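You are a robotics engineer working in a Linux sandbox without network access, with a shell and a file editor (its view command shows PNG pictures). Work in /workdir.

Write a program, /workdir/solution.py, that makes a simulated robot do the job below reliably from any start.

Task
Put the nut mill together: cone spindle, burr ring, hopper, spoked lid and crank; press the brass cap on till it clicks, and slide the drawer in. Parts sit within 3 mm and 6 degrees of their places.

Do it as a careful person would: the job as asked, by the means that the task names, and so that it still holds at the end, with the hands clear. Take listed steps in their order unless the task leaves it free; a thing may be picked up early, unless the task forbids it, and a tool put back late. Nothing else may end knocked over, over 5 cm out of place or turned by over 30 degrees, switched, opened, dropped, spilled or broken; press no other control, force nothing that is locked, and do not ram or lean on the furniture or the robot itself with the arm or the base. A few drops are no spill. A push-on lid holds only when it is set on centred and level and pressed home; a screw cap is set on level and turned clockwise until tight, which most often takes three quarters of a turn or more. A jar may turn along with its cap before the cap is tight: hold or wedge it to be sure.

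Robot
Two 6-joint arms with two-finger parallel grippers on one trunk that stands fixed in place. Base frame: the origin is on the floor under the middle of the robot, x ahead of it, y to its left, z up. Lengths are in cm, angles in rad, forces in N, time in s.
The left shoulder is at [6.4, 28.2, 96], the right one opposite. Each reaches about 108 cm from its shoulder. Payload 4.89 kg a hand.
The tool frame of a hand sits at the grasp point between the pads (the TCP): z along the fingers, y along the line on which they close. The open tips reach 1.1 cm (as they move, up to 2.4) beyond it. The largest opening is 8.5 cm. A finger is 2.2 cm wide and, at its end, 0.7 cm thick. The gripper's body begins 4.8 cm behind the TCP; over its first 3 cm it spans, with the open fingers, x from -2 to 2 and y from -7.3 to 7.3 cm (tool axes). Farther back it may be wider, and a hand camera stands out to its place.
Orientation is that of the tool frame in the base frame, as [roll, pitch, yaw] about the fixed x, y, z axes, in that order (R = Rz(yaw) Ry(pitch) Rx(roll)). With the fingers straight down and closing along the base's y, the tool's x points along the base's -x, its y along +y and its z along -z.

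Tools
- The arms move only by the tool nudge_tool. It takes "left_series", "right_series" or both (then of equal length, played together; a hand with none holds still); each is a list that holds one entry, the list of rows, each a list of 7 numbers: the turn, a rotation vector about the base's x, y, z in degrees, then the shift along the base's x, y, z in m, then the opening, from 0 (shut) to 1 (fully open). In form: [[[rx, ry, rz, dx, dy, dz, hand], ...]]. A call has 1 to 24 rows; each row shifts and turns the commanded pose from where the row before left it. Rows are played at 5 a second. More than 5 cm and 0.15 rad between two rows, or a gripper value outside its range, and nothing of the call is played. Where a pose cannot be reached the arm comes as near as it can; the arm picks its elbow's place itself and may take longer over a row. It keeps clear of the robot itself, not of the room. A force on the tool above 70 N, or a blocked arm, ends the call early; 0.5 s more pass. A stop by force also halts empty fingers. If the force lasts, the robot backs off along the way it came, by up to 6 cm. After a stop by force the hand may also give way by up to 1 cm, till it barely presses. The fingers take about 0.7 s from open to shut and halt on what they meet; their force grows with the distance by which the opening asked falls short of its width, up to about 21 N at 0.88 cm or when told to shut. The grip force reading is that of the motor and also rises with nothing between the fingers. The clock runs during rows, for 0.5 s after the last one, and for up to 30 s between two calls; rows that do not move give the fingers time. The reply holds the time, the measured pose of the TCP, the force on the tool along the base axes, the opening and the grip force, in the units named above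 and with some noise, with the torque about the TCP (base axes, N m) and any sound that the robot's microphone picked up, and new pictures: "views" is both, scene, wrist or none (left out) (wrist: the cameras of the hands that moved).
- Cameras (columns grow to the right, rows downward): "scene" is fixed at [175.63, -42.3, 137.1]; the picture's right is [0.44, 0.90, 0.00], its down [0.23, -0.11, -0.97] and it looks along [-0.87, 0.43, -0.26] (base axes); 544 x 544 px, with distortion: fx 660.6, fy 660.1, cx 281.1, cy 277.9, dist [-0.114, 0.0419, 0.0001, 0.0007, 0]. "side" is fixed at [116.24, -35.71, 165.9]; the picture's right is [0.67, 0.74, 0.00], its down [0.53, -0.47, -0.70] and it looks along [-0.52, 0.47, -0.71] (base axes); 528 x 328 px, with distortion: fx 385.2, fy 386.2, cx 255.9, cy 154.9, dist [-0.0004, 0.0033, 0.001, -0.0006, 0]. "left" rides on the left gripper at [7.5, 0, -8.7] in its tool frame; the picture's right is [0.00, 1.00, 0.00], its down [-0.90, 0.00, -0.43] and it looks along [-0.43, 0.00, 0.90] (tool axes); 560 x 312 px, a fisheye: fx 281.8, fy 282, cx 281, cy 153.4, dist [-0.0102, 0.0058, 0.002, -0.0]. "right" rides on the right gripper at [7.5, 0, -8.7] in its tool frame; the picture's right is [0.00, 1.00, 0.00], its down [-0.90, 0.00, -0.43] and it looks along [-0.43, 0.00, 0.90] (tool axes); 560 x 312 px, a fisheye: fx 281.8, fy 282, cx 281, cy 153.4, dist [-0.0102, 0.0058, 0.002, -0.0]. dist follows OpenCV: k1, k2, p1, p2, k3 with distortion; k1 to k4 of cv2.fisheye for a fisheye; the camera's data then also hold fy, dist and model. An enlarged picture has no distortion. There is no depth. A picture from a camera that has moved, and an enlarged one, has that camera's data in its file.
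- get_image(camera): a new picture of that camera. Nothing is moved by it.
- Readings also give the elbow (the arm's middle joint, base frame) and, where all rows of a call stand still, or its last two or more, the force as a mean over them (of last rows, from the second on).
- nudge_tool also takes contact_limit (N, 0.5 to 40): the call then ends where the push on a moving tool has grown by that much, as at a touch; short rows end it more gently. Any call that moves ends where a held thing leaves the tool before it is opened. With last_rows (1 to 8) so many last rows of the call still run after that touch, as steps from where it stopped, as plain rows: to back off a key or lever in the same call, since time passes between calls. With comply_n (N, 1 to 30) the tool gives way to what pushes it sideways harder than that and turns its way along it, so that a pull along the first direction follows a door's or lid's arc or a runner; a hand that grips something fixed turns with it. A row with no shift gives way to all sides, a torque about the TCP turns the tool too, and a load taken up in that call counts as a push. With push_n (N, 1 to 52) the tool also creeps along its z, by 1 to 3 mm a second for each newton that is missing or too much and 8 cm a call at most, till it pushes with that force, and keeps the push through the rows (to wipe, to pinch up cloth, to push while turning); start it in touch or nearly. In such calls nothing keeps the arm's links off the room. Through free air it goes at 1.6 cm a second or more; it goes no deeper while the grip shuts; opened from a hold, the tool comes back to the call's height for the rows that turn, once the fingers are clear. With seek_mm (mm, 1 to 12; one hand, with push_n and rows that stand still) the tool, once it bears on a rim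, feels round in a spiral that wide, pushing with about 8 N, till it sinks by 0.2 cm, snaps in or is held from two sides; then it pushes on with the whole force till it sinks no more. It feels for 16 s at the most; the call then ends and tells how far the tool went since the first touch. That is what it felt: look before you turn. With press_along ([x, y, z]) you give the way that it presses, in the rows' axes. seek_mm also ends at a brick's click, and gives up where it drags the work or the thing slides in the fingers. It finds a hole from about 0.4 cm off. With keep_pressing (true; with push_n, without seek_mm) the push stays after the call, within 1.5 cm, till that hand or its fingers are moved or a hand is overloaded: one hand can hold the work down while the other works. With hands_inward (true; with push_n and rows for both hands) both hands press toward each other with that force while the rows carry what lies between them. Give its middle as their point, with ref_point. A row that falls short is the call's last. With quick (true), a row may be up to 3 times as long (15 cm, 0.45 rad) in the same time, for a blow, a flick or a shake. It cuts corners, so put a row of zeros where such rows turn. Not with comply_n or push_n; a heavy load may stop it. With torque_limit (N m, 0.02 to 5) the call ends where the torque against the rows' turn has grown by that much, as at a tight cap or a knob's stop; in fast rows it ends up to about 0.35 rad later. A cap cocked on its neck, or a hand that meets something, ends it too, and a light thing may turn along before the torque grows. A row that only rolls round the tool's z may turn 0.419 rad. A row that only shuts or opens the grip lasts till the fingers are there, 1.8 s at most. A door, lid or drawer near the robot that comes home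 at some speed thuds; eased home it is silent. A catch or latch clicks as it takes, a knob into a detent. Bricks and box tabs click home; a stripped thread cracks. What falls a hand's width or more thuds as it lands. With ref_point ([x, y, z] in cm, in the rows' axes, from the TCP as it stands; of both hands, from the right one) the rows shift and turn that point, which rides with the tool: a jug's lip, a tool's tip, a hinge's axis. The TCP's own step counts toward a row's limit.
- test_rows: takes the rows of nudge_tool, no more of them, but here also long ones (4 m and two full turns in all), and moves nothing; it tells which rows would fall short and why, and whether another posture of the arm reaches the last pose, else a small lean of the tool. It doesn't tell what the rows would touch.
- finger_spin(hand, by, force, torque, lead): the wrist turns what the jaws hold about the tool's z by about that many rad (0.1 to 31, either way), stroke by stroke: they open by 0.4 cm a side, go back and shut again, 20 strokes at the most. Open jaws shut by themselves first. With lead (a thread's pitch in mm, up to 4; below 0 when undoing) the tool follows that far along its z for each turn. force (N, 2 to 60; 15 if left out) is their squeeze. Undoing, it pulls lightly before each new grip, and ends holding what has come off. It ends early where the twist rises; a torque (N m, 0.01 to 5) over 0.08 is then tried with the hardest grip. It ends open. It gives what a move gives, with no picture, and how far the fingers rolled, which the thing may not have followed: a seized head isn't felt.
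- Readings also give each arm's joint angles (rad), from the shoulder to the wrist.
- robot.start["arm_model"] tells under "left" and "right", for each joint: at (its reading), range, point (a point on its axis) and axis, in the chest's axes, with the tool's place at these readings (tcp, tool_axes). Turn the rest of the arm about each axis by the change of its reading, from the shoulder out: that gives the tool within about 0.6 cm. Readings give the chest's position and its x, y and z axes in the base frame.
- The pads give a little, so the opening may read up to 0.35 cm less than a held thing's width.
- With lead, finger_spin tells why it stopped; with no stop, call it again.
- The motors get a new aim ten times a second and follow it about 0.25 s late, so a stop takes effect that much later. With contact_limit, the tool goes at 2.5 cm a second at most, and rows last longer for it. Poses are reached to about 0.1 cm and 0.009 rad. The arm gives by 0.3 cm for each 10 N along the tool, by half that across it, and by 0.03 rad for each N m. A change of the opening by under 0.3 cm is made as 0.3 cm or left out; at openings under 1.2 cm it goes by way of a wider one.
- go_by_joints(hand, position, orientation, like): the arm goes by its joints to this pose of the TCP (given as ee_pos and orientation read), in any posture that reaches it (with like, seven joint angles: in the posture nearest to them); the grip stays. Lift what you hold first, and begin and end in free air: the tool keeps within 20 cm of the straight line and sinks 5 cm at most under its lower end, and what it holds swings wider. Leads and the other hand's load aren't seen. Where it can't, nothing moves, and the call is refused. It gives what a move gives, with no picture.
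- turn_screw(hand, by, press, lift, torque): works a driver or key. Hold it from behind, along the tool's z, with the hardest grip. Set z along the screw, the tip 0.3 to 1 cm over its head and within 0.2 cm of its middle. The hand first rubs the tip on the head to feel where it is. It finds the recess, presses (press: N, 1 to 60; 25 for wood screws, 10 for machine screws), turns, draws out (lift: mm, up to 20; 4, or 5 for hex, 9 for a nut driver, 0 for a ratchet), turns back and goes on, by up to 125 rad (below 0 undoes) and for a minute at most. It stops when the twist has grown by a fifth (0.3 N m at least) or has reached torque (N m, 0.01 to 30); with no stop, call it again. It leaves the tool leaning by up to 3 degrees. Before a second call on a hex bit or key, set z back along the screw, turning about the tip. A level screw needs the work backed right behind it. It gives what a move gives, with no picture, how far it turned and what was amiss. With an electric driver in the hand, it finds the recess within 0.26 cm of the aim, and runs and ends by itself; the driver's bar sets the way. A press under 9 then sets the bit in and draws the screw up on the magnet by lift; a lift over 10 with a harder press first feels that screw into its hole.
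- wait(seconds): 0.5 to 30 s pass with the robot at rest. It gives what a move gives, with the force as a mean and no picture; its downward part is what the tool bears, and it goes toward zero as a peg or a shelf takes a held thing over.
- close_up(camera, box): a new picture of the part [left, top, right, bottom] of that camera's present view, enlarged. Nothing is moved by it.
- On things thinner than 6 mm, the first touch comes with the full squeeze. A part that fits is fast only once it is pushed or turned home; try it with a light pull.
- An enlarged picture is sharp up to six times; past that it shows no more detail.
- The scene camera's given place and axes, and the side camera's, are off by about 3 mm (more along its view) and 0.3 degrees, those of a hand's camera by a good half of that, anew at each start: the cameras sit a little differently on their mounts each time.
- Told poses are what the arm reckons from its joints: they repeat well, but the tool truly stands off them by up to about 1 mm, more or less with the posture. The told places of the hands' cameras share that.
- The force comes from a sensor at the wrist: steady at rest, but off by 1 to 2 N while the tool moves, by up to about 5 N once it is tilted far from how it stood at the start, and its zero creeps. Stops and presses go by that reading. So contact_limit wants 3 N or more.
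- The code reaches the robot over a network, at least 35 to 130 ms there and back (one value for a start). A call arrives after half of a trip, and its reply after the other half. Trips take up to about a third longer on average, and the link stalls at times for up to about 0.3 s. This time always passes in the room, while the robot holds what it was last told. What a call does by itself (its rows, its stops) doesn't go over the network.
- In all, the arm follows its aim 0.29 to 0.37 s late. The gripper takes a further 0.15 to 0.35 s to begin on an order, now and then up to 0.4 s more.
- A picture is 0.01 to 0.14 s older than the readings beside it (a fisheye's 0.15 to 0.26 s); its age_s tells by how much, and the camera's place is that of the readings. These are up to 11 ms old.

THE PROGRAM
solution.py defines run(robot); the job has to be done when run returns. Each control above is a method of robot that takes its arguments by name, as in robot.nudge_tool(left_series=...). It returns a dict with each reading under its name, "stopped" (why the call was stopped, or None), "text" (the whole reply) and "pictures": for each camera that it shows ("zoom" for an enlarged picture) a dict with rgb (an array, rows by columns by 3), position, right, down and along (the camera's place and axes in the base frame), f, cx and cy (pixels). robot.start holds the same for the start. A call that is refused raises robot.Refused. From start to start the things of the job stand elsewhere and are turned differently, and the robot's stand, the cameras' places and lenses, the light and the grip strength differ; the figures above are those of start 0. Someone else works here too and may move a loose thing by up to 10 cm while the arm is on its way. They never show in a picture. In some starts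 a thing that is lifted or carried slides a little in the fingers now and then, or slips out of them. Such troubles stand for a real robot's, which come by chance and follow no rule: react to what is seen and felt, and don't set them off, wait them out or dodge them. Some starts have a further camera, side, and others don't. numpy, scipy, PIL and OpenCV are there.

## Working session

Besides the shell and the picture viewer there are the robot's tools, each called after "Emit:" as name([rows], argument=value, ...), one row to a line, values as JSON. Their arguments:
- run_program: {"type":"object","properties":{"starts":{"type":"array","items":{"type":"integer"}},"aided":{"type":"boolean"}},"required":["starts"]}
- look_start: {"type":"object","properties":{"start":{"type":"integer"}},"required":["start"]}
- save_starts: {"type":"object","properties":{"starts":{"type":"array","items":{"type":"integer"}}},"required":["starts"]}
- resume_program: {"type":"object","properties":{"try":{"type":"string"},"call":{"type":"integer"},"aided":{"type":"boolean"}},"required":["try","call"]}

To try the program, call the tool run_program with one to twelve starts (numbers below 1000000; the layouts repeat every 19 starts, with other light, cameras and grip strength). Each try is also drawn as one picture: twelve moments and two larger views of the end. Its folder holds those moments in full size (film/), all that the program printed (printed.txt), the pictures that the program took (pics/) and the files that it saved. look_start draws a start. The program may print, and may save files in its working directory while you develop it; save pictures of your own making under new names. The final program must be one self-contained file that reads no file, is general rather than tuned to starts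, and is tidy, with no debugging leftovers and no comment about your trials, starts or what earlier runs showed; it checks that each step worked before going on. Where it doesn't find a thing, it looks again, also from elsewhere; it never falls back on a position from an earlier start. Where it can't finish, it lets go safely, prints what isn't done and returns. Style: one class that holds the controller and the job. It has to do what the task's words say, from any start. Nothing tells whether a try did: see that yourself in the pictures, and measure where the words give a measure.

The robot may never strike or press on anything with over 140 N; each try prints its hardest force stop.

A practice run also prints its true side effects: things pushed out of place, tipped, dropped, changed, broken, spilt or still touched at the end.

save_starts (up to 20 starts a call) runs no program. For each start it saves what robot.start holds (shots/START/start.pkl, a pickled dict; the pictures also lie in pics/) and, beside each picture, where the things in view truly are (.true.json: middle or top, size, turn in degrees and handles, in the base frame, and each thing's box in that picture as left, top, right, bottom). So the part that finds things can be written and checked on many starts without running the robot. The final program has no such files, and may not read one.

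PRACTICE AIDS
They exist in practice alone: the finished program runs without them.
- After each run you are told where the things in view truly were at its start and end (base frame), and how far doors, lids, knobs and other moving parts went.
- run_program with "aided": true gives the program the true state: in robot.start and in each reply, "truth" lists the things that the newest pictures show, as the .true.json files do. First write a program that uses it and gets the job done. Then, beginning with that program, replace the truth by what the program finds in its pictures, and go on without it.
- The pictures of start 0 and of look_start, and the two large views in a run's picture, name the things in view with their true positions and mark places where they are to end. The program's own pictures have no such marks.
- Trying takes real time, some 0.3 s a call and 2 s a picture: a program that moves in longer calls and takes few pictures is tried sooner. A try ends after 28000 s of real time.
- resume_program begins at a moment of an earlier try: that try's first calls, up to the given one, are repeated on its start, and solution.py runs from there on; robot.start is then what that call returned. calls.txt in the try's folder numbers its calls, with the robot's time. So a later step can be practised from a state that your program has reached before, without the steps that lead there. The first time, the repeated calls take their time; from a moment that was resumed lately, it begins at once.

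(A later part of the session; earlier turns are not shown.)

```bash
cd /workdir; sed -n 288,740p src/d_job.py
```

```text
        near = self.strain(route)[1] < 1.2
        near[1:] |= near[:-1].copy()
        for part in np.split(np.arange(len(route)), np.flatnonzero(np.diff(near)) + 1):
            tools, caution = [*route[part], route[part[-1]]], {}
            if near[part[0]]:
                legs = zip([self.aim, *tools], tools)
                tools = np.concatenate([straight(self.hand, *leg, 0.5, 3) for leg in legs])
                caution = {"contact_limit": 8.0}
            if self.play(tools, **caution):
                raise Setback("the arm was stopped on its way")

    def park(self):
        self.travel(shift(38, 48 * SIDE[self.hand], 124) @ hand_turn(180, 0))

    def use(self, hand):
        """Makes this the working hand, with the other one out of its way."""
        if hand != self.hand:
            self.park()
            self.hand = hand
            self.aim = self.tool()
            self.opening = min(self.finger_gap(), FULL_OPENING)

    # ------------------------------------------------------------ looking

    def picture(self, frame):
        """An enlarged view of that box of the working hand's camera."""
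        self.readings.update(self.robot.close_up(camera=self.hand, box=frame))
        picture, tool = self.readings["pictures"]["zoom"], self.tool()
        camera = tool @ self.camera_error.get(self.hand, np.eye(4)) @ CAMERA
        axes = np.c_[picture["right"], picture["down"], picture["along"]]
        camera[:3, :3] = Rotation.from_matrix(axes).as_matrix()
        if self.held:
            self.parts[self.held] = tool @ self.in_hand
        return View(picture, camera, carried(tool[None], hand_balls(self.finger_gap()))[0])

    def zoom(self, points):
        """An enlarged view of the points, placed by a rough model of the fisheye."""
        lens = self.robot.start["pictures"][self.hand]
        size = np.array(lens["rgb"].shape[1::-1])
        local = apply(inverse(self.tool() @ CAMERA), points)
        angle = np.arctan2(np.linalg.norm(local[:, :2], axis=1), local[:, 2])
        pixels = [lens["cx"], lens["cy"]] + lens["f"] * angle[:, None] * unit(local[:, :2])
        low, high = np.clip([pixels.min(axis=0), pixels.max(axis=0)], 0, size)
        half = np.clip(0.5 * (high - low).max() + 12, 47, size.min() / 2)
        middle = np.clip((low + high) / 2, half, size - half)
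        return self.picture([int(round(v)) for v in (*(middle - half), *(middle + half))])

    def view_of(self, name):
        return self.zoom(apply(self.parts[name], SHAPES[name].edges[:, :3]))

    def calibrate(self):
        """Finds how far the camera is off its told place, from how it sees the fingers."""
        errors = []
        for opening in (2.0, 3.0, 4.2):
            self.set_fingers(opening)
            model, tool = pads(self.finger_gap(), tip_reach(self.finger_gap())), self.tool()
            view = self.zoom(apply(tool, model.edges[:, :3]))
            view.balls = view.balls[:0]
            found = fit(model, tool, [view], (0.18, 0.18, 0.18, 0, 0, 0))
            errors.append((inverse(found.pose) @ tool)[:3, 3] * (found.support > 0.5))
        self.camera_error[self.hand] = shift(*np.median(errors, axis=0))

    def survey(self):
        """Overlapping views from above, with one hand after the other."""
        views = []
        for hand in sorted(SIDE, key=lambda hand: hand == self.hand):
            self.use(hand)
            places = SURVEY_PLACES[hand]
            for x, heading, tilt in ((52, 60, 25.5), (67, 60, 25.5), (82, 55, 25.5), (94, 30, 35)):
                places = places[::-1]
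                for dx, y in places:
                    turned = hand_turn(-SIDE[hand] * heading, tilt)
                    tool = shift(x + dx, y, COUNTER + 40) @ turned @ shift(*-CAMERA[:3, 3])
                    if posture(hand, tool[None])[0][0] > 0:
                        self.travel(tool)
                        if hand not in self.camera_error:
                            self.calibrate()
                        if self.opening < FULL_OPENING:
                            self.set_fingers(FULL_OPENING)
                        views.append(self.picture([128, 0, 434, 306]))
        return views

    def find_case(self, views):
        """Forgets the loose parts and finds the case. What is mounted on it goes along."""
        model, before = SHAPES["case"], self.parts.get("case")
        layer = fuser([flatten(view, []) for view in views])
        leads, load = search(layer, model, np.eye(4), YAWS["case"], 3, before), {}
        if self.mounted:
            load = {name: inverse(before) @ self.parts[name] for name in self.mounted}
            leads = [before] + [pose @ turn(z=90 * round(bearing((inverse(pose) @ before)[:3, 0]) / 90))
                                for pose in leads]
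        case, support = min((from_afar("case", pose, views, [(SHAPES[n], pose @ load[n]) for n in load])
                             for pose in leads), key=by_support)
        if support < 0.5:
            raise Setback("the case is not to be seen")
        self.parts = {"case": case, **{name: case @ load[name] for name in load}}

    def take_stock(self):
        """Finds the case, the loose parts and whatever else stands on the counter."""
        views = self.survey()
        self.last_seen.update(self.parts)
        self.find_case(views)
        flat_views = [flatten(view, self.bodies()) for view in views]
        layer = fuser(flat_views)
        for name in YAWS:
            if name not in (*self.parts, *self.disturbed, "spindle"):
                for pose in search(layer, SHAPES[name], np.eye(4), YAWS[name]):
                    found = from_afar(name, pose, views, self.bodies())
                    if found.support > 0.58 and not overlap((SHAPES[name], pose), self.bodies()):
                        self.parts[name] = found.pose
                        break
        if "block" in self.parts and "spindle" not in self.disturbed:
            self.parts.setdefault("spindle", self.parts["block"] @ IN_THE_BLOCK)
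        if self.work_area is None:
            points = [apply(pose, model.skin)[:, :2] for model, pose in self.bodies()]
            self.work_area = cv2.convexHull(np.float32(np.vstack(points)))
        points = raised_points(flat_views, layer)
        self.map_clutter(points)
        for name in SEATS:
            if name not in self.parts:
                self.find_lost(name, views, layer)
                self.map_clutter(points)

    def map_clutter(self, points):
        """What stands up from the counter and is not a known part is taken to be solid."""
        for model, pose in self.bodies():
            points = points[solid_distance(model.bounds, apply(inverse(pose), points)) > 1.5]
        columns = np.vstack([solid_things(points) - drop * UP for drop in range(13)])
        self.clutter = cKDTree(np.unique(columns[columns[:, 2] > COUNTER], axis=0))

    def match(self, name, pose, views, spread):
        """Fits a part that may lie in any way. Its colours count toward the support."""
        model, others = SHAPES[name], self.bodies(name)
        frame = shift(*apply(pose, middle_of(model))) @ turn(z=bearing(pose[:3, 2]))
        found = fit(model, pose, views, spread, frame, others)
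        if overlap((model, found.pose), others, -0.4):
            return Fit(found.pose, 0.0)
        paint = paint_likeness(model, found.pose, views, others) or 0.0
        return Fit(found.pose, found.support * (0.6 + 0.4 * paint))

    def fallen(self, name, pose):
        """Where a part would come to rest if it sank straight down from that pose."""
        model, others = SHAPES[name], self.bodies(name)
        height = apply(pose, model.skin)[:, 2].min() - COUNTER
        way = raised(pose, *np.linspace(0, -height, int(abs(height) / 0.2) + 2))
        return next((pose for pose in way if overlap((model, pose), others, -0.1)), way[-1])

    def leads(self, name, layer):
        """Poses in which a lost part may be: on the counter, on something low, or in a seat."""
        model, last = SHAPES[name], self.last_seen.get(name)
        leads = [pose for way in rests(name, True) for pose in search(layer, model, *way, 3, last)]
        leads += [self.fallen(name, shift(z=2.5) @ pose) for pose in leads
                  if overlap((model, pose), self.bodies(), -0.3)]
        if last is not None:
            leads.append(self.fallen(name, upright(last) if lean(last) < 25 else last))
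        if name == self.next_part():
            leads.append(self.parts["case"] @ SEATS[name].place)
        if name == "spindle" and "block" in self.parts:
            leads.append(self.parts["block"] @ IN_THE_BLOCK)
        return leads

    def find_lost(self, name, views, layer):
        """Looks closely at the places where the part seems likeliest to lie."""
        model, tried, best = SHAPES[name], [], Fit(np.eye(4), 0.0)
        leads = [self.match(name, pose, nearest(views, pose), (0.2, 0.2, 0.1, 3, 3, 3))
                 for pose in self.leads(name, layer)]
        for pose, support in sorted(leads, key=by_support):
            if len(tried) == 4 or best.support > max(support + 0.05, SURELY_THERE):
                break
            place = apply(pose, middle_of(model))
            if all(np.linalg.norm((place - other)[:2]) > 2 for other in tried):
                tried.append(place)
                best = min(best, self.examine(name, pose), key=by_support)
        if best.support < SURELY_THERE:
            raise Setback(f"the {name} is not to be seen")
        self.parts[name] = best.pose

    def examine(self, name, guess):
        """Fits the part, in all the ways it can lie, to views of that place from several sides."""
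        model, others, views = SHAPES[name], self.bodies(name), []
        self.parts[name], place = guess, apply(guess, middle_of(model))
        eyes = np.vstack([place + compass(r, 30) + h * UP for r, h in ((7, 18), (12, 18), (8, 26))])
        seen = np.array([unhidden(apply(guess, model.skin), eye, others).mean() for eye in eyes])
        eyes = eyes[seen > 0.8 * seen.max()]
        while len(eyes) and len(views) < 3 and self.vantage(eyes, place):
            views.append(self.zoom(place + compass(radius_of(model) + 1.5, 45)))
            eyes = eyes[np.linalg.norm((eyes - views[-1].camera[:3, 3])[:, :2], axis=1) > 9]
        del self.parts[name]
        if not views:
            return Fit(guess, 0.0)
        seeds = [shift(*place[:2], COUNTER) @ turn(z=yaw) @ rest for rest, yaws in rests(name)
                 for yaw in yaws[::max(1, len(yaws) // 12)]]
        rough = sorted((self.match(name, seed, views, (0.6, 0.6, 0.05, 0, 0, 8)) for seed in seeds),
                       key=by_support)
        rocked = sorted((self.match(name, guess @ turn(*by), views, (0.4, 0.4, 0.3, 3, 3, 4))
                         for by in [(0, 0, 0), *compass(10, 60)]), key=by_support)
        rough = rocked[:2] + rough[:4]
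        return min((self.match(name, pose, views, (0.1, 0.1, 0.1, 6, 4, 3)) for pose, _ in rough),
                   key=by_support)

    def vantage(self, eyes, point):
        """Takes a hand's camera to the handiest of the places, with the point in its view.
        Returns whether one of them can be reached."""
        options = []
        tools = np.array([shift(*eye) @ hand_turn(heading, tilt) @ shift(*-CAMERA[:3, 3])
                          for eye in eyes for heading in ROUND for tilt in (0, 25, 45, 60)])
        seen = unit(np.array([apply(inverse(tool @ CAMERA), point) for tool in tools]))
        off = np.hypot(seen[:, 0] / 0.5, (seen[:, 1] + 0.1) / 0.25)
        tools, off = tools[off < 1], off[off < 1]
        for hand in SIDE:
            balls = np.vstack([hand_balls(FULL_OPENING), hand_balls(self.readings[hand + "_opening"])])
            cost = self.risk(hand, tools, balls + [0, 0, 0, 0.7], self.bodies(), 2.5)
            swing = winding(hand, tools) - winding(hand, self.aim[None])
            cost += 0.3 * off ** 2 + (np.abs(swing) / 150 if hand == self.hand else 1.5)
            options.append((cost.min(), hand, tools[cost.argmin()]))
        cost, hand, tool = min(options, key=lambda option: option[0])
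        if np.isfinite(cost):
            self.use(hand)
            self.travel(tool)
            if self.opening < FULL_OPENING:
                self.set_fingers(FULL_OPENING)
        return np.isfinite(cost)

    def measure(self, name, view, spread, frame=None, slides=()):
        """Fits a part to the view, starting from where it is thought to be. A loose part that
        does not fit well there is looked for after each of the slides, and then farther off."""
        pose, model, others = self.parts[name], SHAPES[name], self.bodies(name)
        frame = shift(*pose[:3, 3]) if frame is None else frame
        found = fit(model, pose, [view], spread, frame, others)
        for slide in slides:
            if found.support < 0.95:
                slid = fit(model, slide @ pose, [view], spread, frame, others)
                found = slid if slid.support > found.support + 0.04 else found
        if found.support < 0.7 and name not in self.mounted:
            wider = fit(model, pose, [view], 3 * np.array(spread), frame, others)
            found = wider if wider.support > max(found.support + 0.08, 0.7) else found
        if found.support < 0.55:
            self.disturbed.add(name)
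            raise Setback(f"the {name} is not where it was")
        if name == "ring":  # One lug's far edge fits the other edge of the model's nearly as well.
            found = fit(model, found.pose, [view], (0.02, 0.02, 0.02, 0, 0, 18), None, others)
        return found.pose

    def shift_mill(self, motion):
        self.parts.update({part: motion @ self.parts[part] for part in ("case", *self.mounted)})

    def sight_mill(self, name, view, spread, frame=None):
        """Measures a part of the mill. The rest of it is taken to be off by as much."""
        pose = self.measure(name, view, spread, frame)
        motion = pose @ inverse(self.parts[name])
        if name != "case":
            point = (pose if frame is None else frame)[:3, 3]
            motion = shift(*apply(motion, point) - point)
        self.shift_mill(motion)
        self.parts[name] = pose

    def sight_case(self):
        view = self.view_of("case")
        self.sight_mill("case", view, (0.25, 0.25, 0.1, 0, 0, 1.5))
        return view

    def find_front(self):
        """The case looks the same both ways round from above; its label tells the front."""
        eyes = [(x, y, z) for x in (-16, 16) for y in (-5, 0, 5) for z in (24, 28)]
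        if not self.vantage(apply(self.parts["case"], eyes), apply(self.parts["case"], (0, 0, 6))):
            raise Setback("the front of the case is not to be seen")
        view = self.sight_case()
        self.parts["case"] = max((self.parts["case"] @ turn(z=yaw) for yaw in (0, 180)),
                                 key=lambda pose: paint_likeness(SHAPES["case"], pose, [view]))

    # ------------------------------------------------------------ handling

    def plan(self, name, grip, goals, way_in=lambda tool: [tool], later=0.0):
        """The hand, the hold and the goal with the least risk, both here and at the goal.
        Ways that were tried before are liked less.
        way_in: gives the poses that lead to one of the tool. later: a cost for each goal."""
        pose, others = self.parts[name], self.bodies(name)
        shut = hand_balls(grip.width + 0.4)
        both = np.vstack([shut, hand_balls(grip.opening)])
        all_holds = holds_on(grip, pose)
        liking = np.resize(list(grip.tilts.values()), len(all_holds))

        def worst(hand, ways, balls, bodies, shunned=0):
            risks = self.risk(hand, np.concatenate(ways), balls, bodies, shunned=shunned)
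            return risks.reshape(len(ways), -1).max(axis=1)

        options = [(np.inf, Plan(self.hand, grip, np.eye(4), goals[0], np.inf))]
        for hand in SIDE:
            downs = [raised(tool, 0, 2, 4.5, 7) for tool in pose @ all_holds]
            here = worst(hand, downs, both, [*others, (SHAPES[name], pose)], len(others)) + liking
            holds, here = all_holds[np.isfinite(here)], here[np.isfinite(here)]
            if not len(holds):
                continue
            ends = np.concatenate([goal @ holds for goal in goals])
            _, first, same = np.unique(np.round(ends * 50), True, True, axis=0)
            there = worst(hand, [way_in(tool) for tool in ends[first]], shut, others)
            there += worst(hand, [way_out(tool) for tool in ends[first]], both, others)
            cost = there[same].reshape(len(goals), -1) + here + later
            swing = winding(hand, ends).reshape(cost.shape) - winding(hand, pose @ holds)
            way = (ends.reshape(*cost.shape, 4, 4) - pose @ holds) @ [0, 0, -20, 1]
            effort = cost + np.abs(swing) / 150 + np.linalg.norm(way[..., :2], axis=2) / 40
            for heading in self.tried.get((name, hand), []):
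                effort += 2 * np.exp(-((winding(hand, pose @ holds) - heading) / 40) ** 2)
            i, j = np.unravel_index(effort.argmin(), cost.shape)
            options.append((effort[i, j], Plan(hand, grip, holds[j], goals[i], cost[i, j])))
        return min(options, key=lambda option: option[0])[1]

    def reach(self, name, plan):
        """Looks closely at the part and comes down around it."""
        if np.isinf(plan.cost):
            raise Setback(f"no hand can take the {name} to its place")
        self.use(plan.hand)
        heading = winding(plan.hand, self.parts[name] @ plan.hold[None])[0]
        self.tried.setdefault((name, plan.hand), []).append(heading)
        self.set_fingers(plan.grip.opening)
        self.travel(shift(z=7) @ self.parts[name] @ plan.hold)
        self.parts[name] = self.measure(name, self.view_of(name), (0.3, 0.3, 0.05, 0, 0, 3))
        for height in (3, 1.5, 0):
            self.ease(shift(z=height) @ self.parts[name] @ plan.hold)
        self.parts[name] = self.measure(name, self.view_of(name), (0.1, 0.1, 0.05, 0, 0, 1))
        self.ease(self.parts[name] @ plan.hold)

    def grasp(self, name, plan):
        self.reach(name, plan)
        self.grip = plan.grip
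        self.set_fingers(0.0)
        if abs(self.finger_gap() - self.grip.width) > min(0.5, 0.7 * self.grip.width):
            self.set_fingers(self.grip.opening)
            raise Setback(f"the fingers missed the {name}")
        self.disturbed.add(name)
        self.held, self.taken_from = name, self.parts[name]
        self.in_hand = inverse(self.tool()) @ self.taken_from

    def pick_up(self, name, plan):
        """A part that is on the spindle is drawn off it."""
        self.grasp(name, plan)
        x, y, z = (inverse(self.parts["case"] @ SEATS[name].place) @ self.taken_from)[:3, 3]
        on_mill = np.hypot(x, y) < 6 and name != "drawer"
        self.move(shift(z=max(SEATS[name].clear - z, 3) if on_mill else 3) @ self.aim, 0.8)
        self.measure_load()

    def measure_load(self):
        """The part may have sunk or swung in the fingers. If it has, it is looked at again."""
        name, bite = self.held, self.tool() @ shift(z=tip_reach(self.finger_gap()) - 0.8)
        slides = [shift(z=-sunk) for sunk in (0.7, 1.5)]
        slides += [shift(z=-0.3) @ bite @ turn(y=swung) @ inverse(bite)
                   for swung in (10, -10, 20, -20, 30, -30)]
        for _ in range(3):
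            self.parts[name] = before = self.tool() @ self.in_hand
            pose = self.measure(name, self.view_of(name), (0.2, 0.12, 0.2, 1, 3, 1.5), bite, slides)
            self.in_hand = inverse(self.tool()) @ pose
            if np.linalg.norm(turn_between(before, pose)) < 4:
                break

    def let_go(self):
        name, self.held = self.held, None
        self.parts[name] = self.tool() @ self.in_hand
        self.set_fingers(self.grip.opening)
        self.withdraw()

    def withdraw(self):
        for tool in way_out(self.aim)[2:]:
            self.ease(tool)

    def insert(self, goal, out, slack=0.35):
        """Eases the load to the goal, against the direction `out`. Where it catches, it is drawn
        back, measured again and tried a little to one side. Returns whether it got there."""
        across = unit(np.cross(out, (0.1, 1, 0)))
        offsets = [radius * apply(turn(*out * angle), across)
                   for radius in (0.09, 0.18) for angle in (0, 120, 240, 60, 180, 300)]
        for offset in [0 * out, 0 * out, *offsets]:
            tool = shift(*offset) @ goal @ inverse(self.in_hand)
            self.move(shift(*out * ((self.aim - tool)[:3, 3] @ out)) @ tool, 0.2)
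            self.feel(shift(*out * -0.25) @ tool)
            if (self.tool() - tool)[:3, 3] @ out < slack:
                return True
            self.move(shift(*out * 0.4) @ self.aim, 0.2)
            self.measure_load()
        return False

    def put_down(self, goal):
        """Brings the load over the goal, and lowers it until it stands on something."""
        self.travel(shift(z=3) @ goal @ inverse(self.in_hand))
        with self.noting_setbacks():
            self.measure_load()
        if self.held:
            self.move(shift(z=2.5) @ goal @ inverse(self.in_hand), 0.5)
            self.feel(shift(z=-2) @ goal @ inverse(self.in_hand), 0.15)
            self.let_go()

    def crowding(self, name, poses):
        """For each pose of the part: 0 if it has room all round, 1 if it touches something."""
        points = np.array([apply(pose, SHAPES[name].skin) for pose in poses])
        room = self.room_around(points, set(self.parts) - {name}).min(axis=1)
        return np.maximum(1 - room / 2.5, 0)

    def times_put(self, name, places, within):
        """How often the part was taken to near each of the places already."""
        before = np.reshape(self.put_at.get(name, []), (-1, 1, 3))
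        return (np.linalg.norm((places - before)[..., :2], axis=2) < within).sum(axis=0)

    def free_spots(self, name):
        """A few free places near the part, each with a cost for how hard it is to go on from it."""
        places = self.parts["case"][:3, 3] + np.vstack([compass(r, 20) for r in (13, 17, 22, 28)])
        costs = self.hazard(name, places)
        costs += np.linalg.norm(places - self.parts[name][:3, 3], axis=1) / 40
        costs += 2 * self.times_put(name, places, 9)
        seated, spots = turn(z=bearing(self.goals(name)[0][:3, 0])), []
        for _ in range(12):
            place, cost = places[costs.argmin()], costs.min()
            costs[np.linalg.norm(places - place, axis=1) < 5.5] = np.inf
            spot = shift(*place[:2], COUNTER)
            with self.supposing({name: spot @ seated}):
                spots.append((spot, cost + np.clip(self.plan_seating(name).cost - 4, 0, 10)))
        return sorted(spots, key=lambda spot: spot[1])[:5]

    def plan_relay(self, name):
        """A plan to set a part down on a free spot: upright, or else on its side with its top
        toward the robot, from where it can be turned upright next, or else as it lies."""
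        model, pose = SHAPES[name], self.parts[name]
        seats = np.array([bearing(goal[:3, 0]) for goal in self.goals(name)])
        ways = [(turn(z=yaw), np.abs(wrap(yaw - seats)).min() / 45) for yaw in ROUND if name != "spindle"]
        if lean(pose) > 30:
            as_it_lies = turn(z=-bearing(pose[:3, 2])) @ shift(*-pose[:3, 3]) @ pose
            sides = [(side, 6) for side in ON_ITS_SIDE.get(name, [])]
            sides.append((as_it_lies, 5 if lean(pose) < 135 else 25))
            ways += [(turn(z=yaw) @ side, cost + abs(yaw - 180) / 45)
                     for yaw in range(60, 301, 30) for side, cost in sides]
        grip = GRIPS[name]._replace(tilts=STEEP)
        if lean(pose) > 135:
            grip = FROM_BELOW[name]
        elif name == "ring":
            grip = grip._replace(spots=CENTRED)
        elif name == "spindle":
            grip = LYING_SPINDLE._replace(tilts=ANYHOW)
        options = list(product(self.free_spots(name), ways))
        goals = [spot @ laid(model, turned) for (spot, _), (turned, _) in options]
        later = np.array([here + so for (_, here), (_, so) in options])
        later += 20 * self.crowding(name, goals) ** 2
        return self.plan(name, grip, goals, later=later[:, None] - min(cost for (_, cost), _ in options))

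    def relay(self, name, plan):
        """Sets a part down somewhere else and checks how it lies there."""
        self.put_at.setdefault(name, []).append(plan.goal[:3, 3])
        self.pick_up(name, plan)
        self.put_down(plan.goal)
        found = self.examine(name, self.parts.get(name, plan.goal))
        if found.support < SURELY_THERE:
            raise Setback(f"the {name} did not stay where it was put")
        self.parts[name] = found.pose

    # ------------------------------------------------------------ the steps
```

```bash
cd /workdir; grep -v MEM runs/030_start105/log.txt | cut -c1-220 | tail -120
```

```text
   fit098 crank sup 0.35 [ 66.45  10.51 108.17] yaw -108.7 lean 1.2 d [0.01 0.07 0.06] r [ 1.23 -0.55 -0.41]
   fit099 crank sup 0.58 [ 66.75  11.45 108.87] yaw -108.8 lean 20.9 d [ 0.22  0.72 -0.37] r [10.43 -3.44 -0.41]
   fit100 crank sup 0.50 [ 66.44  10.37 109.47] yaw -107.7 lean 5.8 d [0.08 0.21 0.05] r [ 3.98 -1.79  0.6 ]
   fit101 crank sup 0.97 [ 66.59  10.91 109.6 ] yaw -109.1 lean 28.4 d [-0.04 -0.12  0.36] r [ 8.16 -2.61 -0.52]
   fit102 crank sup 1.00 [ 66.59  10.91 109.6 ] yaw -109.1 lean 28.9 d [-0.    0.    0.01] r [ 0.43 -0.08 -0.  ]
   fit103 spindle sup 0.95 [67.15 12.6  95.12] yaw -18.9 lean 0.5 d [-0.01  0.15  0.01] r [ 0.32  0.1  -0.43]
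   fit104 spindle sup 0.95 [67.14 12.6  95.13] yaw -19.6 lean 0.6 d [-0.01  0.01  0.01] r [ 0.04  0.08 -0.79]
   fit105 crank sup 0.57 [ 66.56  10.9  109.53] yaw -109.7 lean 4.0 d [ 0.13  0.33 -0.03] r [-3.6   1.06 -0.17]
   fit106 crank sup 0.53 [ 66.46  10.64 109.38] yaw -109.7 lean 5.0 d [0.03 0.08 0.52] r [-4.48  1.64 -0.14]
   fit107 crank sup 0.58 [ 66.62  11.11 107.71] yaw -110.1 lean 10.9 d [ 0.19  0.54 -0.36] r [10.48 -3.73 -0.59]
   fit108 crank sup 0.53 [ 66.53  10.96 109.37] yaw -106.4 lean 8.5 d [0.01 0.14 0.23] r [-0.97  2.08  3.49]
   fit109 crank sup 0.52 [ 66.43  10.56 109.49] yaw -109.5 lean 7.5 d [0.08 0.23 0.05] r [ 2.61 -0.73 -0.09]
   fit110 crank sup 0.99 [ 66.56  10.91 109.58] yaw -110.3 lean 24.2 d [-0.04 -0.19  0.52] r [ 4.11 -1.6  -0.55]
   fit111 crank sup 0.98 [ 66.56  10.91 109.58] yaw -110.3 lean 24.7 d [-0.    0.   -0.01] r [ 0.5  -0.12 -0.01]
   fit112 spindle sup 0.99 [67.19 12.75 95.14] yaw -18.8 lean 0.7 d [0.06 0.14 0.01] r [ 0.16 -0.08  0.85]
   fit113 spindle sup 0.99 [67.21 12.78 95.15] yaw -18.8 lean 0.8 d [0.02 0.03 0.01] r [ 0.1  -0.07  0.02]
   fit114 crank sup 0.54 [ 66.65  10.93 109.57] yaw -109.0 lean 0.1 d [0.1  0.27 0.04] r [ 0.07  0.16 -0.32]
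   fit115 crank sup 0.57 [ 66.47  10.65 108.38] yaw -110.6 lean 3.2 d [-0.07 -0.02 -0.45] r [ 3.14 -0.76 -1.87]
   fit116 crank sup 0.54 [ 66.65  10.55 108.2 ] yaw -111.2 lean 3.9 d [ 0.11 -0.11  0.17] r [-3.71 -1.02 -2.39]
   fit117 crank sup 0.83 [ 66.64  10.9  109.61] yaw -110.4 lean 21.6 d [0.04 0.02 0.55] r [10.77 -4.31 -1.63]
   fit118 crank sup 0.56 [ 66.57  10.67 109.65] yaw -109.5 lean 9.6 d [0.08 0.17 0.22] r [ 0.2  -0.79 -0.76]
   fit119 crank sup 0.91 [ 66.67  10.99 109.6 ] yaw -110.5 lean 23.3 d [-0.   -0.12  0.66] r [ 2.94 -1.6  -1.67]
   fit120 crank sup 0.57 [ 66.58  10.7  109.67] yaw -108.5 lean 9.1 d [0.13 0.35 0.01] r [10.46 -3.27  0.02]
   fit121 crank sup 0.96 [ 66.67  10.99 109.6 ] yaw -111.4 lean 23.2 d [-0.08 -0.37  0.75] r [-6.47  2.03 -2.3 ]
   fit122 crank sup 0.97 [ 66.67  10.98 109.61] yaw -111.5 lean 23.1 d [ 0. -0.  0.] r [-0.07  0.08 -0.04]
   fit123 spindle sup 0.99 [67.28 12.93 95.08] yaw -17.5 lean 0.8 d [ 0.07  0.15 -0.07] r [-0.04  0.04  1.26]
   fit124 spindle sup 0.99 [67.26 12.9  95.06] yaw -17.4 lean 0.8 d [-0.02 -0.03 -0.02] r [0.01 0.03 0.13]
Setback: the crank cannot be lined up with its seat.
   ROUTE gap -3.6 at row 24/25 held crank
   t568 [8.0] stop=in row 9 (left hand): touch p [59.93 54.47 95.68] off [ 0.05 -0.08  1.31] F [-1.8, 0.7, -1.8] T [-0.03, -0.14, 0.14] op 2.43
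Setback: the arm was stopped on its way.
   ROUTE gap -3.6 at row 0/1 held crank
   t569 [8.0] stop=in row 3 (left hand): touch p [59.93 54.48 95.56] off [ 0.05 -0.07  1.19] F [-1.5, -5.9, 7.1] T [0.86, -0.12, 0.11] op 2.43
Setback: the arm was stopped on its way.
   ROUTE gap -3.6 at row 0/1 held crank
   t570 [8.0] stop=in row 1 (left hand): touch p [59.87 54.49 95.61] off [-0.01 -0.06  1.24] F [-2.0, -0.6, 1.3] T [0.28, -0.19, 0.15] op 2.43
Setback: the arm was stopped on its way.
   t571 [4.0] stop=in row 1 (left hand): touch p [59.86 54.46 95.64] off [-0.01 -0.03  5.64] F [-2.2, 0.0, 0.5] T [0.15, -0.13, 0.19] op 2.43
   far case 0.92
   far case 0.93
   far case 0.43
   far case 0.44
   far drawer 0.95
   far block 0.99
   far cap 0.85
   far crank 0.54
   far crank 0.47
   far crank 0.39
   far crank 0.50
   far crank 0.53
   far crank 0.59
   far crank 0.91
   far crank 0.47
   far crank 0.52
   far crank 0.44
   far crank 0.33
   far crank 0.40
   far crank 0.44
EXAM 2 crank guess [58.88 55.39 91.31] yaw -110.7 lean 76.4 -> 0.78 [58.81 55.28 91.14] yaw -110.7 lean 73.8
STOCK cpu 90.0 t 687.3 {'left': array([ 0.23, -0.03,  0.12]), 'right': array([-0.1 , -0.01,  0.16])}
   case [67.19 12.39 90.  ] yaw 160.6 lean 0.0
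   spindle [67.14 12.52 95.1 ] yaw -17.5 lean 0.8
   ring [67.21 12.4  97.3 ] yaw 160.4 lean 0.3
   hopper [67.32 12.46 98.47] yaw -4.1 lean 0.3
   lid [ 67.19  12.38 103.27] yaw 108.3 lean 0.3
   drawer [59.6  29.58 90.  ] yaw 167.7 lean 0.0
   block [72.89 27.49 90.  ] yaw 7.7 lean 0.0
   cap [49.27 46.03 90.  ] yaw 0.0 lean 0.0
   crank [58.81 55.28 91.14] yaw -110.7 lean 73.8
PLAN crank t687 left head 159->165 tilt 29->-45 cost 2.0 goal [59.74  1.57 90.  ] yaw -105.0 lean 0.0
   fit125 crank sup 0.88 [58.72 55.44 91.15] yaw -110.6 lean 73.8 d [-0.09  0.15  0.01] r [-0.    0.    0.11]
   fit126 crank sup 0.79 [58.73 55.48 91.2 ] yaw -110.5 lean 73.8 d [0.01 0.05 0.05] r [-0.    0.    0.02]
   fit127 crank sup 0.95 [58.7  55.52 94.13] yaw -110.5 lean 75.8 d [-0.03 -0.01 -0.06] r [-0.56  2.26  0.17]
   fit128 crank sup 0.95 [58.71 55.51 94.01] yaw -110.6 lean 75.6 d [-0.02 -0.01  0.53] r [-1.39  2.39  0.09]
   fit129 crank sup 0.59 [58.81 55.58 92.75] yaw -110.8 lean 72.2 d [0.08 0.05 0.07] r [-0.44 -1.64 -0.31]
   fit130 crank sup 0.95 [58.7  55.52 94.1 ] yaw -110.5 lean 76.0 d [ 0.05 -0.03 -0.12] r [-4.31 -6.77 -0.18]
   fit131 crank sup 0.95 [58.71 55.51 94.05] yaw -110.5 lean 75.3 d [-0.16  0.02  0.48] r [ 2.47 11.36  0.43]
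   fit132 crank sup 0.66 [58.55 55.53 94.46] yaw -110.8 lean 90.9 d [-0.08 -0.   -0.09] r [-1.41 -2.6  -0.19]
   fit133 crank sup 0.53 [58.89 55.52 93.54] yaw -110.2 lean 59.0 d [-0.16  0.08  0.26] r [1.06 5.13 0.52]
   fit134 crank sup 0.63 [58.55 55.57 94.25] yaw -110.7 lean 91.5 d [-0.1   0.06 -0.65] r [ -3.98 -11.7   -0.68]
   fit135 crank sup 0.44 [59.27 55.39 93.01] yaw -109.1 lean 41.2 d [-0.    0.03 -0.02] r [-0.78 -2.58  1.27]
!SLIP crank at [60.09 54.87 96.31] yaw -107.8 lean 44.1 case [67.19 12.39] heard 
Setback: the crank slipped out of the fingers.
   far case 0.91
   far case 0.91
   far case 0.51
   far case 0.42
   far drawer 0.94
   far block 0.99
   far cap 0.85
   far crank 0.62
   far crank 0.39
   far crank 0.35
   far crank 0.94
   far crank 0.56
   far crank 0.55
   far crank 0.61
   far crank 0.53
   far crank 0.57
   far crank 0.34
   far crank 0.36
   far crank 0.27
   far crank 0.42
EXAM 3 crank guess [59.01 53.49 91.37] yaw -12.9 lean 77.5 -> 0.83 [59.02 53.39 91.37] yaw -13.3 lean 76.3
STOCK cpu 117.9 t 857.7 {'left': array([ 0.23, -0.03,  0.12]), 'right': array([-0.1 , -0.01,  0.16])}
   case [67.19 12.4  90.  ] yaw 160.6 lean 0.0
   spindle [67.14 12.54 95.1 ] yaw -17.6 lean 0.8
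   ring [67.21 12.42 97.3 ] yaw 160.4 lean 0.3
   hopper [67.32 12.48 98.47] yaw -4.1 lean 0.3
   lid [ 67.19  12.4  103.27] yaw 108.3 lean 0.3
   drawer [59.6  29.59 90.  ] yaw 167.7 lean 0.0
   block [72.89 27.51 90.  ] yaw 7.7 lean 0.0
   cap [49.26 46.03 90.  ] yaw 0.0 lean 0.0
   crank [59.02 53.39 91.37] yaw -13.3 lean 76.3
PLAN crank t858 left head 257->255 tilt -31->45 cost 2.2 goal [58.42 41.02 90.  ] yaw -15.0 lean 0.0
   fit136 crank sup 0.98 [58.68 53.2  91.43] yaw -12.4 lean 76.3 d [-0.34 -0.19  0.07] r [-0.   -0.    0.89]
   fit137 crank sup 0.92 [58.71 53.13 91.33] yaw -12.1 lean 76.3 d [ 0.03 -0.07 -0.1 ] r [-0.    0.    0.35]
!SLIP crank at [58.71 53.2  92.88] yaw -12.1 lean 76.3 case [67.19 12.4 ] heard 
Setback: the crank slipped out of the fingers.
Not done: mounting the crank, mounting the cap, mounting the drawer, shutting the drawer
```

```bash
cd /workdir; grep -v MEM runs/030_start105/log.txt | cut -c1-220 | grep -n "PLAN crank" ; grep -v MEM runs/030_start105/log.txt | cut -c1-200 | awk '/PLAN crank/{f=1} f{print; n++} n>32{exit}'; cat tools/fv.py; ls runs/030_start105 | head -30; cat runs/030_start105/printed.txt | tail -20
```

```text
148:PLAN crank t505 left head 85->72 tilt 25->25 cost 1.6 goal [ 67.12  12.4  106.12] yaw -108.4 lean 0.0
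227:PLAN crank t687 left head 159->165 tilt 29->-45 cost 2.0 goal [59.74  1.57 90.  ] yaw -105.0 lean 0.0
272:PLAN crank t858 left head 257->255 tilt -31->45 cost 2.2 goal [58.42 41.02 90.  ] yaw -15.0 lean 0.0
PLAN crank t505 left head 85->72 tilt 25->25 cost 1.6 goal [ 67.12  12.4  106.12] yaw -108.4 lean 0.0
   fit089 crank sup 0.90 [59.9  51.89 90.06] yaw -95.0 lean 0.0 d [-0.02  0.06  0.06] r [-0.    0.    0.26]
   fit090 crank sup 0.99 [59.89 51.94 90.12] yaw -95.1 lean 0.0 d [-0.01  0.05  0.06] r [-0.    0.   -0.11]
   fit091 crank sup 0.91 [59.95 52.15 92.87] yaw -95.9 lean 14.3 d [ 0.09  0.22 -0.21] r [14.27 -0.89 -0.75]
   fit092 crank sup 0.84 [59.95 52.08 92.74] yaw -95.9 lean 12.4 d [0.09 0.16 0.35] r [12.33 -0.87 -0.83]
   fit093 crank sup 0.66 [59.87 51.62 91.73] yaw -95.5 lean 2.7 d [ 0.01 -0.3   0.15] r [ 2.69  0.11 -0.46]
   fit094 crank sup 0.98 [59.97 52.28 93.11] yaw -95.9 lean 17.8 d [0.08 0.03 0.36] r [ 7.78 -0.44 -0.81]
   fit095 crank sup 0.96 [59.97 52.3  93.13] yaw -96.0 lean 18.8 d [0.01 0.02 0.02] r [ 0.99 -0.27 -0.06]
   fit096 crank sup 0.51 [ 66.47  10.52 109.55] yaw -107.6 lean 1.0 d [ 0.03  0.08 -0.06] r [-0.93  0.05  0.72]
   fit097 crank sup 0.43 [ 66.49  10.56 109.24] yaw -108.3 lean 3.3 d [0.05 0.12 0.33] r [ 3.01 -1.64 -0.03]
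   fit098 crank sup 0.35 [ 66.45  10.51 108.17] yaw -108.7 lean 1.2 d [0.01 0.07 0.06] r [ 1.23 -0.55 -0.41]
   fit099 crank sup 0.58 [ 66.75  11.45 108.87] yaw -108.8 lean 20.9 d [ 0.22  0.72 -0.37] r [10.43 -3.44 -0.41]
   fit100 crank sup 0.50 [ 66.44  10.37 109.47] yaw -107.7 lean 5.8 d [0.08 0.21 0.05] r [ 3.98 -1.79  0.6 ]
   fit101 crank sup 0.97 [ 66.59  10.91 109.6 ] yaw -109.1 lean 28.4 d [-0.04 -0.12  0.36] r [ 8.16 -2.61 -0.52]
   fit102 crank sup 1.00 [ 66.59  10.91 109.6 ] yaw -109.1 lean 28.9 d [-0.    0.    0.01] r [ 0.43 -0.08 -0.  ]
   fit103 spindle sup 0.95 [67.15 12.6  95.12] yaw -18.9 lean 0.5 d [-0.01  0.15  0.01] r [ 0.32  0.1  -0.43]
   fit104 spindle sup 0.95 [67.14 12.6  95.13] yaw -19.6 lean 0.6 d [-0.01  0.01  0.01] r [ 0.04  0.08 -0.79]
   fit105 crank sup 0.57 [ 66.56  10.9  109.53] yaw -109.7 lean 4.0 d [ 0.13  0.33 -0.03] r [-3.6   1.06 -0.17]
   fit106 crank sup 0.53 [ 66.46  10.64 109.38] yaw -109.7 lean 5.0 d [0.03 0.08 0.52] r [-4.48  1.64 -0.14]
   fit107 crank sup 0.58 [ 66.62  11.11 107.71] yaw -110.1 lean 10.9 d [ 0.19  0.54 -0.36] r [10.48 -3.73 -0.59]
   fit108 crank sup 0.53 [ 66.53  10.96 109.37] yaw -106.4 lean 8.5 d [0.01 0.14 0.23] r [-0.97  2.08  3.49]
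   fit109 crank sup 0.52 [ 66.43  10.56 109.49] yaw -109.5 lean 7.5 d [0.08 0.23 0.05] r [ 2.61 -0.73 -0.09]
   fit110 crank sup 0.99 [ 66.56  10.91 109.58] yaw -110.3 lean 24.2 d [-0.04 -0.19  0.52] r [ 4.11 -1.6  -0.55]
   fit111 crank sup 0.98 [ 66.56  10.91 109.58] yaw -110.3 lean 24.7 d [-0.    0.   -0.01] r [ 0.5  -0.12 -0.01]
   fit112 spindle sup 0.99 [67.19 12.75 95.14] yaw -18.8 lean 0.7 d [0.06 0.14 0.01] r [ 0.16 -0.08  0.85]
   fit113 spindle sup 0.99 [67.21 12.78 95.15] yaw -18.8 lean 0.8 d [0.02 0.03 0.01] r [ 0.1  -0.07  0.02]
   fit114 crank sup 0.54 [ 66.65  10.93 109.57] yaw -109.0 lean 0.1 d [0.1  0.27 0.04] r [ 0.07  0.16 -0.32]
   fit115 crank sup 0.57 [ 66.47  10.65 108.38] yaw -110.6 lean 3.2 d [-0.07 -0.02 -0.45] r [ 3.14 -0.76 -1.87]
   fit116 crank sup 0.54 [ 66.65  10.55 108.2 ] yaw -111.2 lean 3.9 d [ 0.11 -0.11  0.17] r [-3.71 -1.02 -2.39]
   fit117 crank sup 0.83 [ 66.64  10.9  109.61] yaw -110.4 lean 21.6 d [0.04 0.02 0.55] r [10.77 -4.31 -1.63]
   fit118 crank sup 0.56 [ 66.57  10.67 109.65] yaw -109.5 lean 9.6 d [0.08 0.17 0.22] r [ 0.2  -0.79 -0.76]
   fit119 crank sup 0.91 [ 66.67  10.99 109.6 ] yaw -110.5 lean 23.3 d [-0.   -0.12  0.66] r [ 2.94 -1.6  -1.67]
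   fit120 crank sup 0.57 [ 66.58  10.7  109.67] yaw -108.5 lean 9.1 d [0.13 0.35 0.01] r [10.46 -3.27  0.02]
# usage: fv.py rundir out cols n1 n2 ...   overlays of saved fits (green: result)
exec(open('/workdir/tools/lib.py').read())
def loadfit(f):
    D=load(f); D['views']=[View(dict(rgb=cv2.imdecode(v['jpg'],1),f=v['focal'],cx=v['centre'][0],cy=v['centre'][1]),v['camera'],v['balls']) for v in D['views']]
    D['model']=SHAPES.get(D['name']) or pads(D['opening'],tip_reach(D['opening'])); D['bodies']=[(SHAPES[n],p) for n,p in D['bodies']]
    return D
if __name__=='__main__' and len(sys.argv)>3:
    ims=[]
    for n in sys.argv[4:]:
        D=loadfit(n if n.endswith('pkl') else f'{sys.argv[1]}/fit{int(n):03d}.pkl')
        for v in D['views']:
            im=overlay(v,[(D['model'],D['out'])],bodies=D['bodies']); cv2.putText(im,f"{n[-22:]} {D['name']} {D['support']:.2f}",(4,16),0,.55,(0,0,255),2); ims.append(im)
    tile(ims,int(sys.argv[3]),sys.argv[2])
calls.txt
exam1.pkl
exam2.pkl
exam3.pkl
film
film.png
fit001.pkl
fit002.pkl
fit003.pkl
fit004.pkl
fit005.pkl
fit006.pkl
fit007.pkl
fit008.pkl
fit009.pkl
fit010.pkl
fit011.pkl
fit012.pkl
fit013.pkl
fit014.pkl
fit015.pkl
fit016.pkl
fit017.pkl
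fit018.pkl
fit019.pkl
fit020.pkl
fit021.pkl
fit022.pkl
fit023.pkl
fit024.pkl
t301 !SLIP lid at [ 59.5   -2.34 108.61] yaw 113.2 lean 0.3 case [67.09 12.33] heard thud
t301 Setback: the lid slipped out of the fingers.
t555 Setback: the crank cannot be lined up with its seat.
t568 Setback: the arm was stopped on its way.
t569 Setback: the arm was stopped on its way.
t570 Setback: the arm was stopped on its way.
t748 !SLIP crank at [60.09 54.87 96.31] yaw -107.8 lean 44.1 case [67.19 12.39] heard 
t748 Setback: the crank slipped out of the fingers.
t906 !SLIP crank at [58.71 53.2  92.88] yaw -12.1 lean 76.3 case [67.19 12.4 ] heard 
t906 Setback: the crank slipped out of the fingers.
t912 Not done: mounting the crank, mounting the cap, mounting the drawer, shutting the drawer
```

```bash
cd /workdir; timeout 300 python3 tools/fv.py runs/030_start105 /tmp/a.png 3 90 95 102 111 127 130; grep -n "PLAN crank" runs/02[789]_*/log.txt runs/030_*/log.txt | cut -c1-160
```

```text
runs/027_start103/log.txt:91:PLAN crank t463 left head 214->-65 tilt 25->25 cost 2.6 goal [ 75.67  -3.38 106.01] yaw -155.2 lean 0.0
runs/027_start103/log.txt:126:PLAN crank t637 right head 64->-35 tilt 24->25 cost 2.9 goal [ 75.64  -3.32 106.05] yaw 25.0 lean 0.0
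runs/027_start103/log.txt:161:PLAN crank t825 left head 21->90 tilt -30->45 cost 2.1 goal [74.23 28.71 90.  ] yaw 180.0 lean 0.0
runs/027_start103/log.txt:168:PLAN crank t918 left head -30->-28 tilt 26->25 cost 51.9 goal [ 91.65  46.7  106.05] yaw -178.1 lean 0.0
runs/027_start104/log.txt:76:PLAN crank t356 left head 238->-88 tilt 25->25 cost 2.8 goal [ 63.82   1.94 106.14] yaw 92.4 lean 0.0
runs/027_start106/log.txt:102:PLAN crank t553 left head 120->260 tilt 25->25 cost 3.8 goal [ 60.31  -2.96 105.9 ] yaw 169.9 lean 0.0
runs/027_start108/log.txt:109:PLAN crank t568 right head 74->84 tilt 25->25 cost 3.2 goal [ 63.99   4.66 106.05] yaw -95.7 lean 0.0
runs/028_start100/log.txt:86:PLAN crank t341 left head 39->69 tilt 25->25 cost 4.1 goal [ 69.2    6.23 106.05] yaw -96.3 lean 0.0
runs/028_start103/log.txt:119:PLAN crank t493 left head 214->-76 tilt 25->25 cost 2.6 goal [ 73.    -3.42 106.04] yaw -166.1 lean 0.0
runs/028_start110/log.txt:84:PLAN crank t376 left head 253->-84 tilt 25->25 cost 2.8 goal [ 64.6   -2.98 106.24] yaw 5.7 lean 0.0
runs/028_start111/log.txt:118:PLAN crank t491 left head -80->-45 tilt 25->25 cost 5.6 goal [ 87.77  17.52 106.03] yaw -89.5 lean 0.0
runs/028_start112/log.txt:92:PLAN crank t366 left head 242->-80 tilt 25->25 cost 2.7 goal [ 75.68  17.75 106.07] yaw -170.2 lean 0.0
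runs/028_start113/log.txt:143:PLAN crank t486 left head 263->-69 tilt 25->25 cost 2.7 goal [ 68.29  -3.33 106.2 ] yaw 21.1 lean 0.0
runs/029_start101/log.txt:83:PLAN crank t358 left head -48->-43 tilt 25->25 cost 51.8 goal [ 82.47   0.46 106.07] yaw -87.7 lean 0.0
runs/029_start102/log.txt:84:PLAN crank t350 left head 17->17 tilt 12->12 cost 3.2 goal [ 79.1   14.49 106.21] yaw -88.0 lean 0.0
runs/029_start107/log.txt:94:PLAN crank t348 left head 126->235 tilt 25->25 cost 3.2 goal [ 69.69   6.5  106.05] yaw -50.4 lean 0.0
runs/029_start109/log.txt:133:PLAN crank t498 left head 46->-50 tilt 25->25 cost 3.0 goal [ 71.31  -6.47 106.09] yaw 70.2 lean 0.0
runs/029_start114/log.txt:133:PLAN crank t567 left head -26->256 tilt 25->25 cost 3.3 goal [ 77.68  12.26 106.09] yaw 31.4 lean 0.0
runs/029_start115/log.txt:82:PLAN crank t317 left head 257->-85 tilt 25->25 cost 2.6 goal [ 80.09  14.36 106.1 ] yaw 95.4 lean 0.0
runs/029_start116/log.txt:82:PLAN crank t338 left head -30->256 tilt 25->25 cost 5.2 goal [ 76.01   7.88 106.02] yaw 106.3 lean 0.0
runs/029_start116/log.txt:120:PLAN crank t473 left head 59->257 tilt 27->25 cost 5.1 goal [ 76.17   7.91 106.02] yaw 16.6 lean 0.0
runs/029_start117/log.txt:84:PLAN crank t376 left head 37->53 tilt 25->25 cost 2.5 goal [ 75.79  19.74 106.08] yaw -52.1 lean 0.0
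runs/030_start101/log.txt:132:PLAN crank t397 left head -48->-43 tilt 25->25 cost 2.2 goal [ 82.39   0.35 106.08] yaw -88.3 lean 0.0
runs/030_start101/log.txt:165:PLAN crank t525 left head 31->31 tilt 35->35 cost 2.5 goal [ 82.36   0.28 106.1 ] yaw -88.5 lean 0.0
runs/030_start105/log.txt:148:PLAN crank t505 left head 85->72 tilt 25->25 cost 1.6 goal [ 67.12  12.4  106.12] yaw -108.4 lean 0.0
runs/030_start105/log.txt:227:PLAN crank t687 left head 159->165 tilt 29->-45 cost 2.0 goal [59.74  1.57 90.  ] yaw -105.0 lean 0.0
runs/030_start105/log.txt:272:PLAN crank t858 left head 257->255 tilt -31->45 cost 2.2 goal [58.42 41.02 90.  ] yaw -15.0 lean 0.0
runs/030_start118/log.txt:105:PLAN crank t336 left head 43->38 tilt 25->25 cost 2.3 goal [ 73.7    7.02 106.01] yaw -82.4 lean 0.0
runs/030_start119/log.txt:118:PLAN crank t366 left head 40->68 tilt 25->25 cost 1.7 goal [ 69.18   6.18 106.19] yaw -96.9 lean 0.0
runs/030_start120/log.txt:143:PLAN crank t410 left head -48->-44 tilt 25->25 cost 2.2 goal [ 82.22   0.42 106.12] yaw -89.0 lean 0.0
runs/030_start121/log.txt:118:PLAN crank t363 left head 17->12 tilt 12->12 cost 2.1 goal [ 79.    14.56 105.95] yaw -93.2 lean 0.0
runs/030_start122/log.txt:125:PLAN crank t405 left head 214->-67 tilt 25->25 cost 1.6 goal [ 75.72  -3.59 106.15] yaw -157.3 lean 0.0
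runs/030_start122/log.txt:160:PLAN crank t532 left head -34->-82 tilt 26->25 cost 1.6 goal [ 75.82  -3.4  106.1 ] yaw 22.7 lean 0.0
runs/030_start123/log.txt:123:PLAN crank t352 left head 238->-90 tilt 25->25 cost 1.6 goal [ 63.89   1.9  106.04] yaw 90.0 lean 0.0
runs/030_start124/log.txt:110:PLAN crank t335 left head 85->69 tilt 25->25 cost 1.6 goal [ 67.15  12.39 106.31] yaw -110.7 lean 0.0
```

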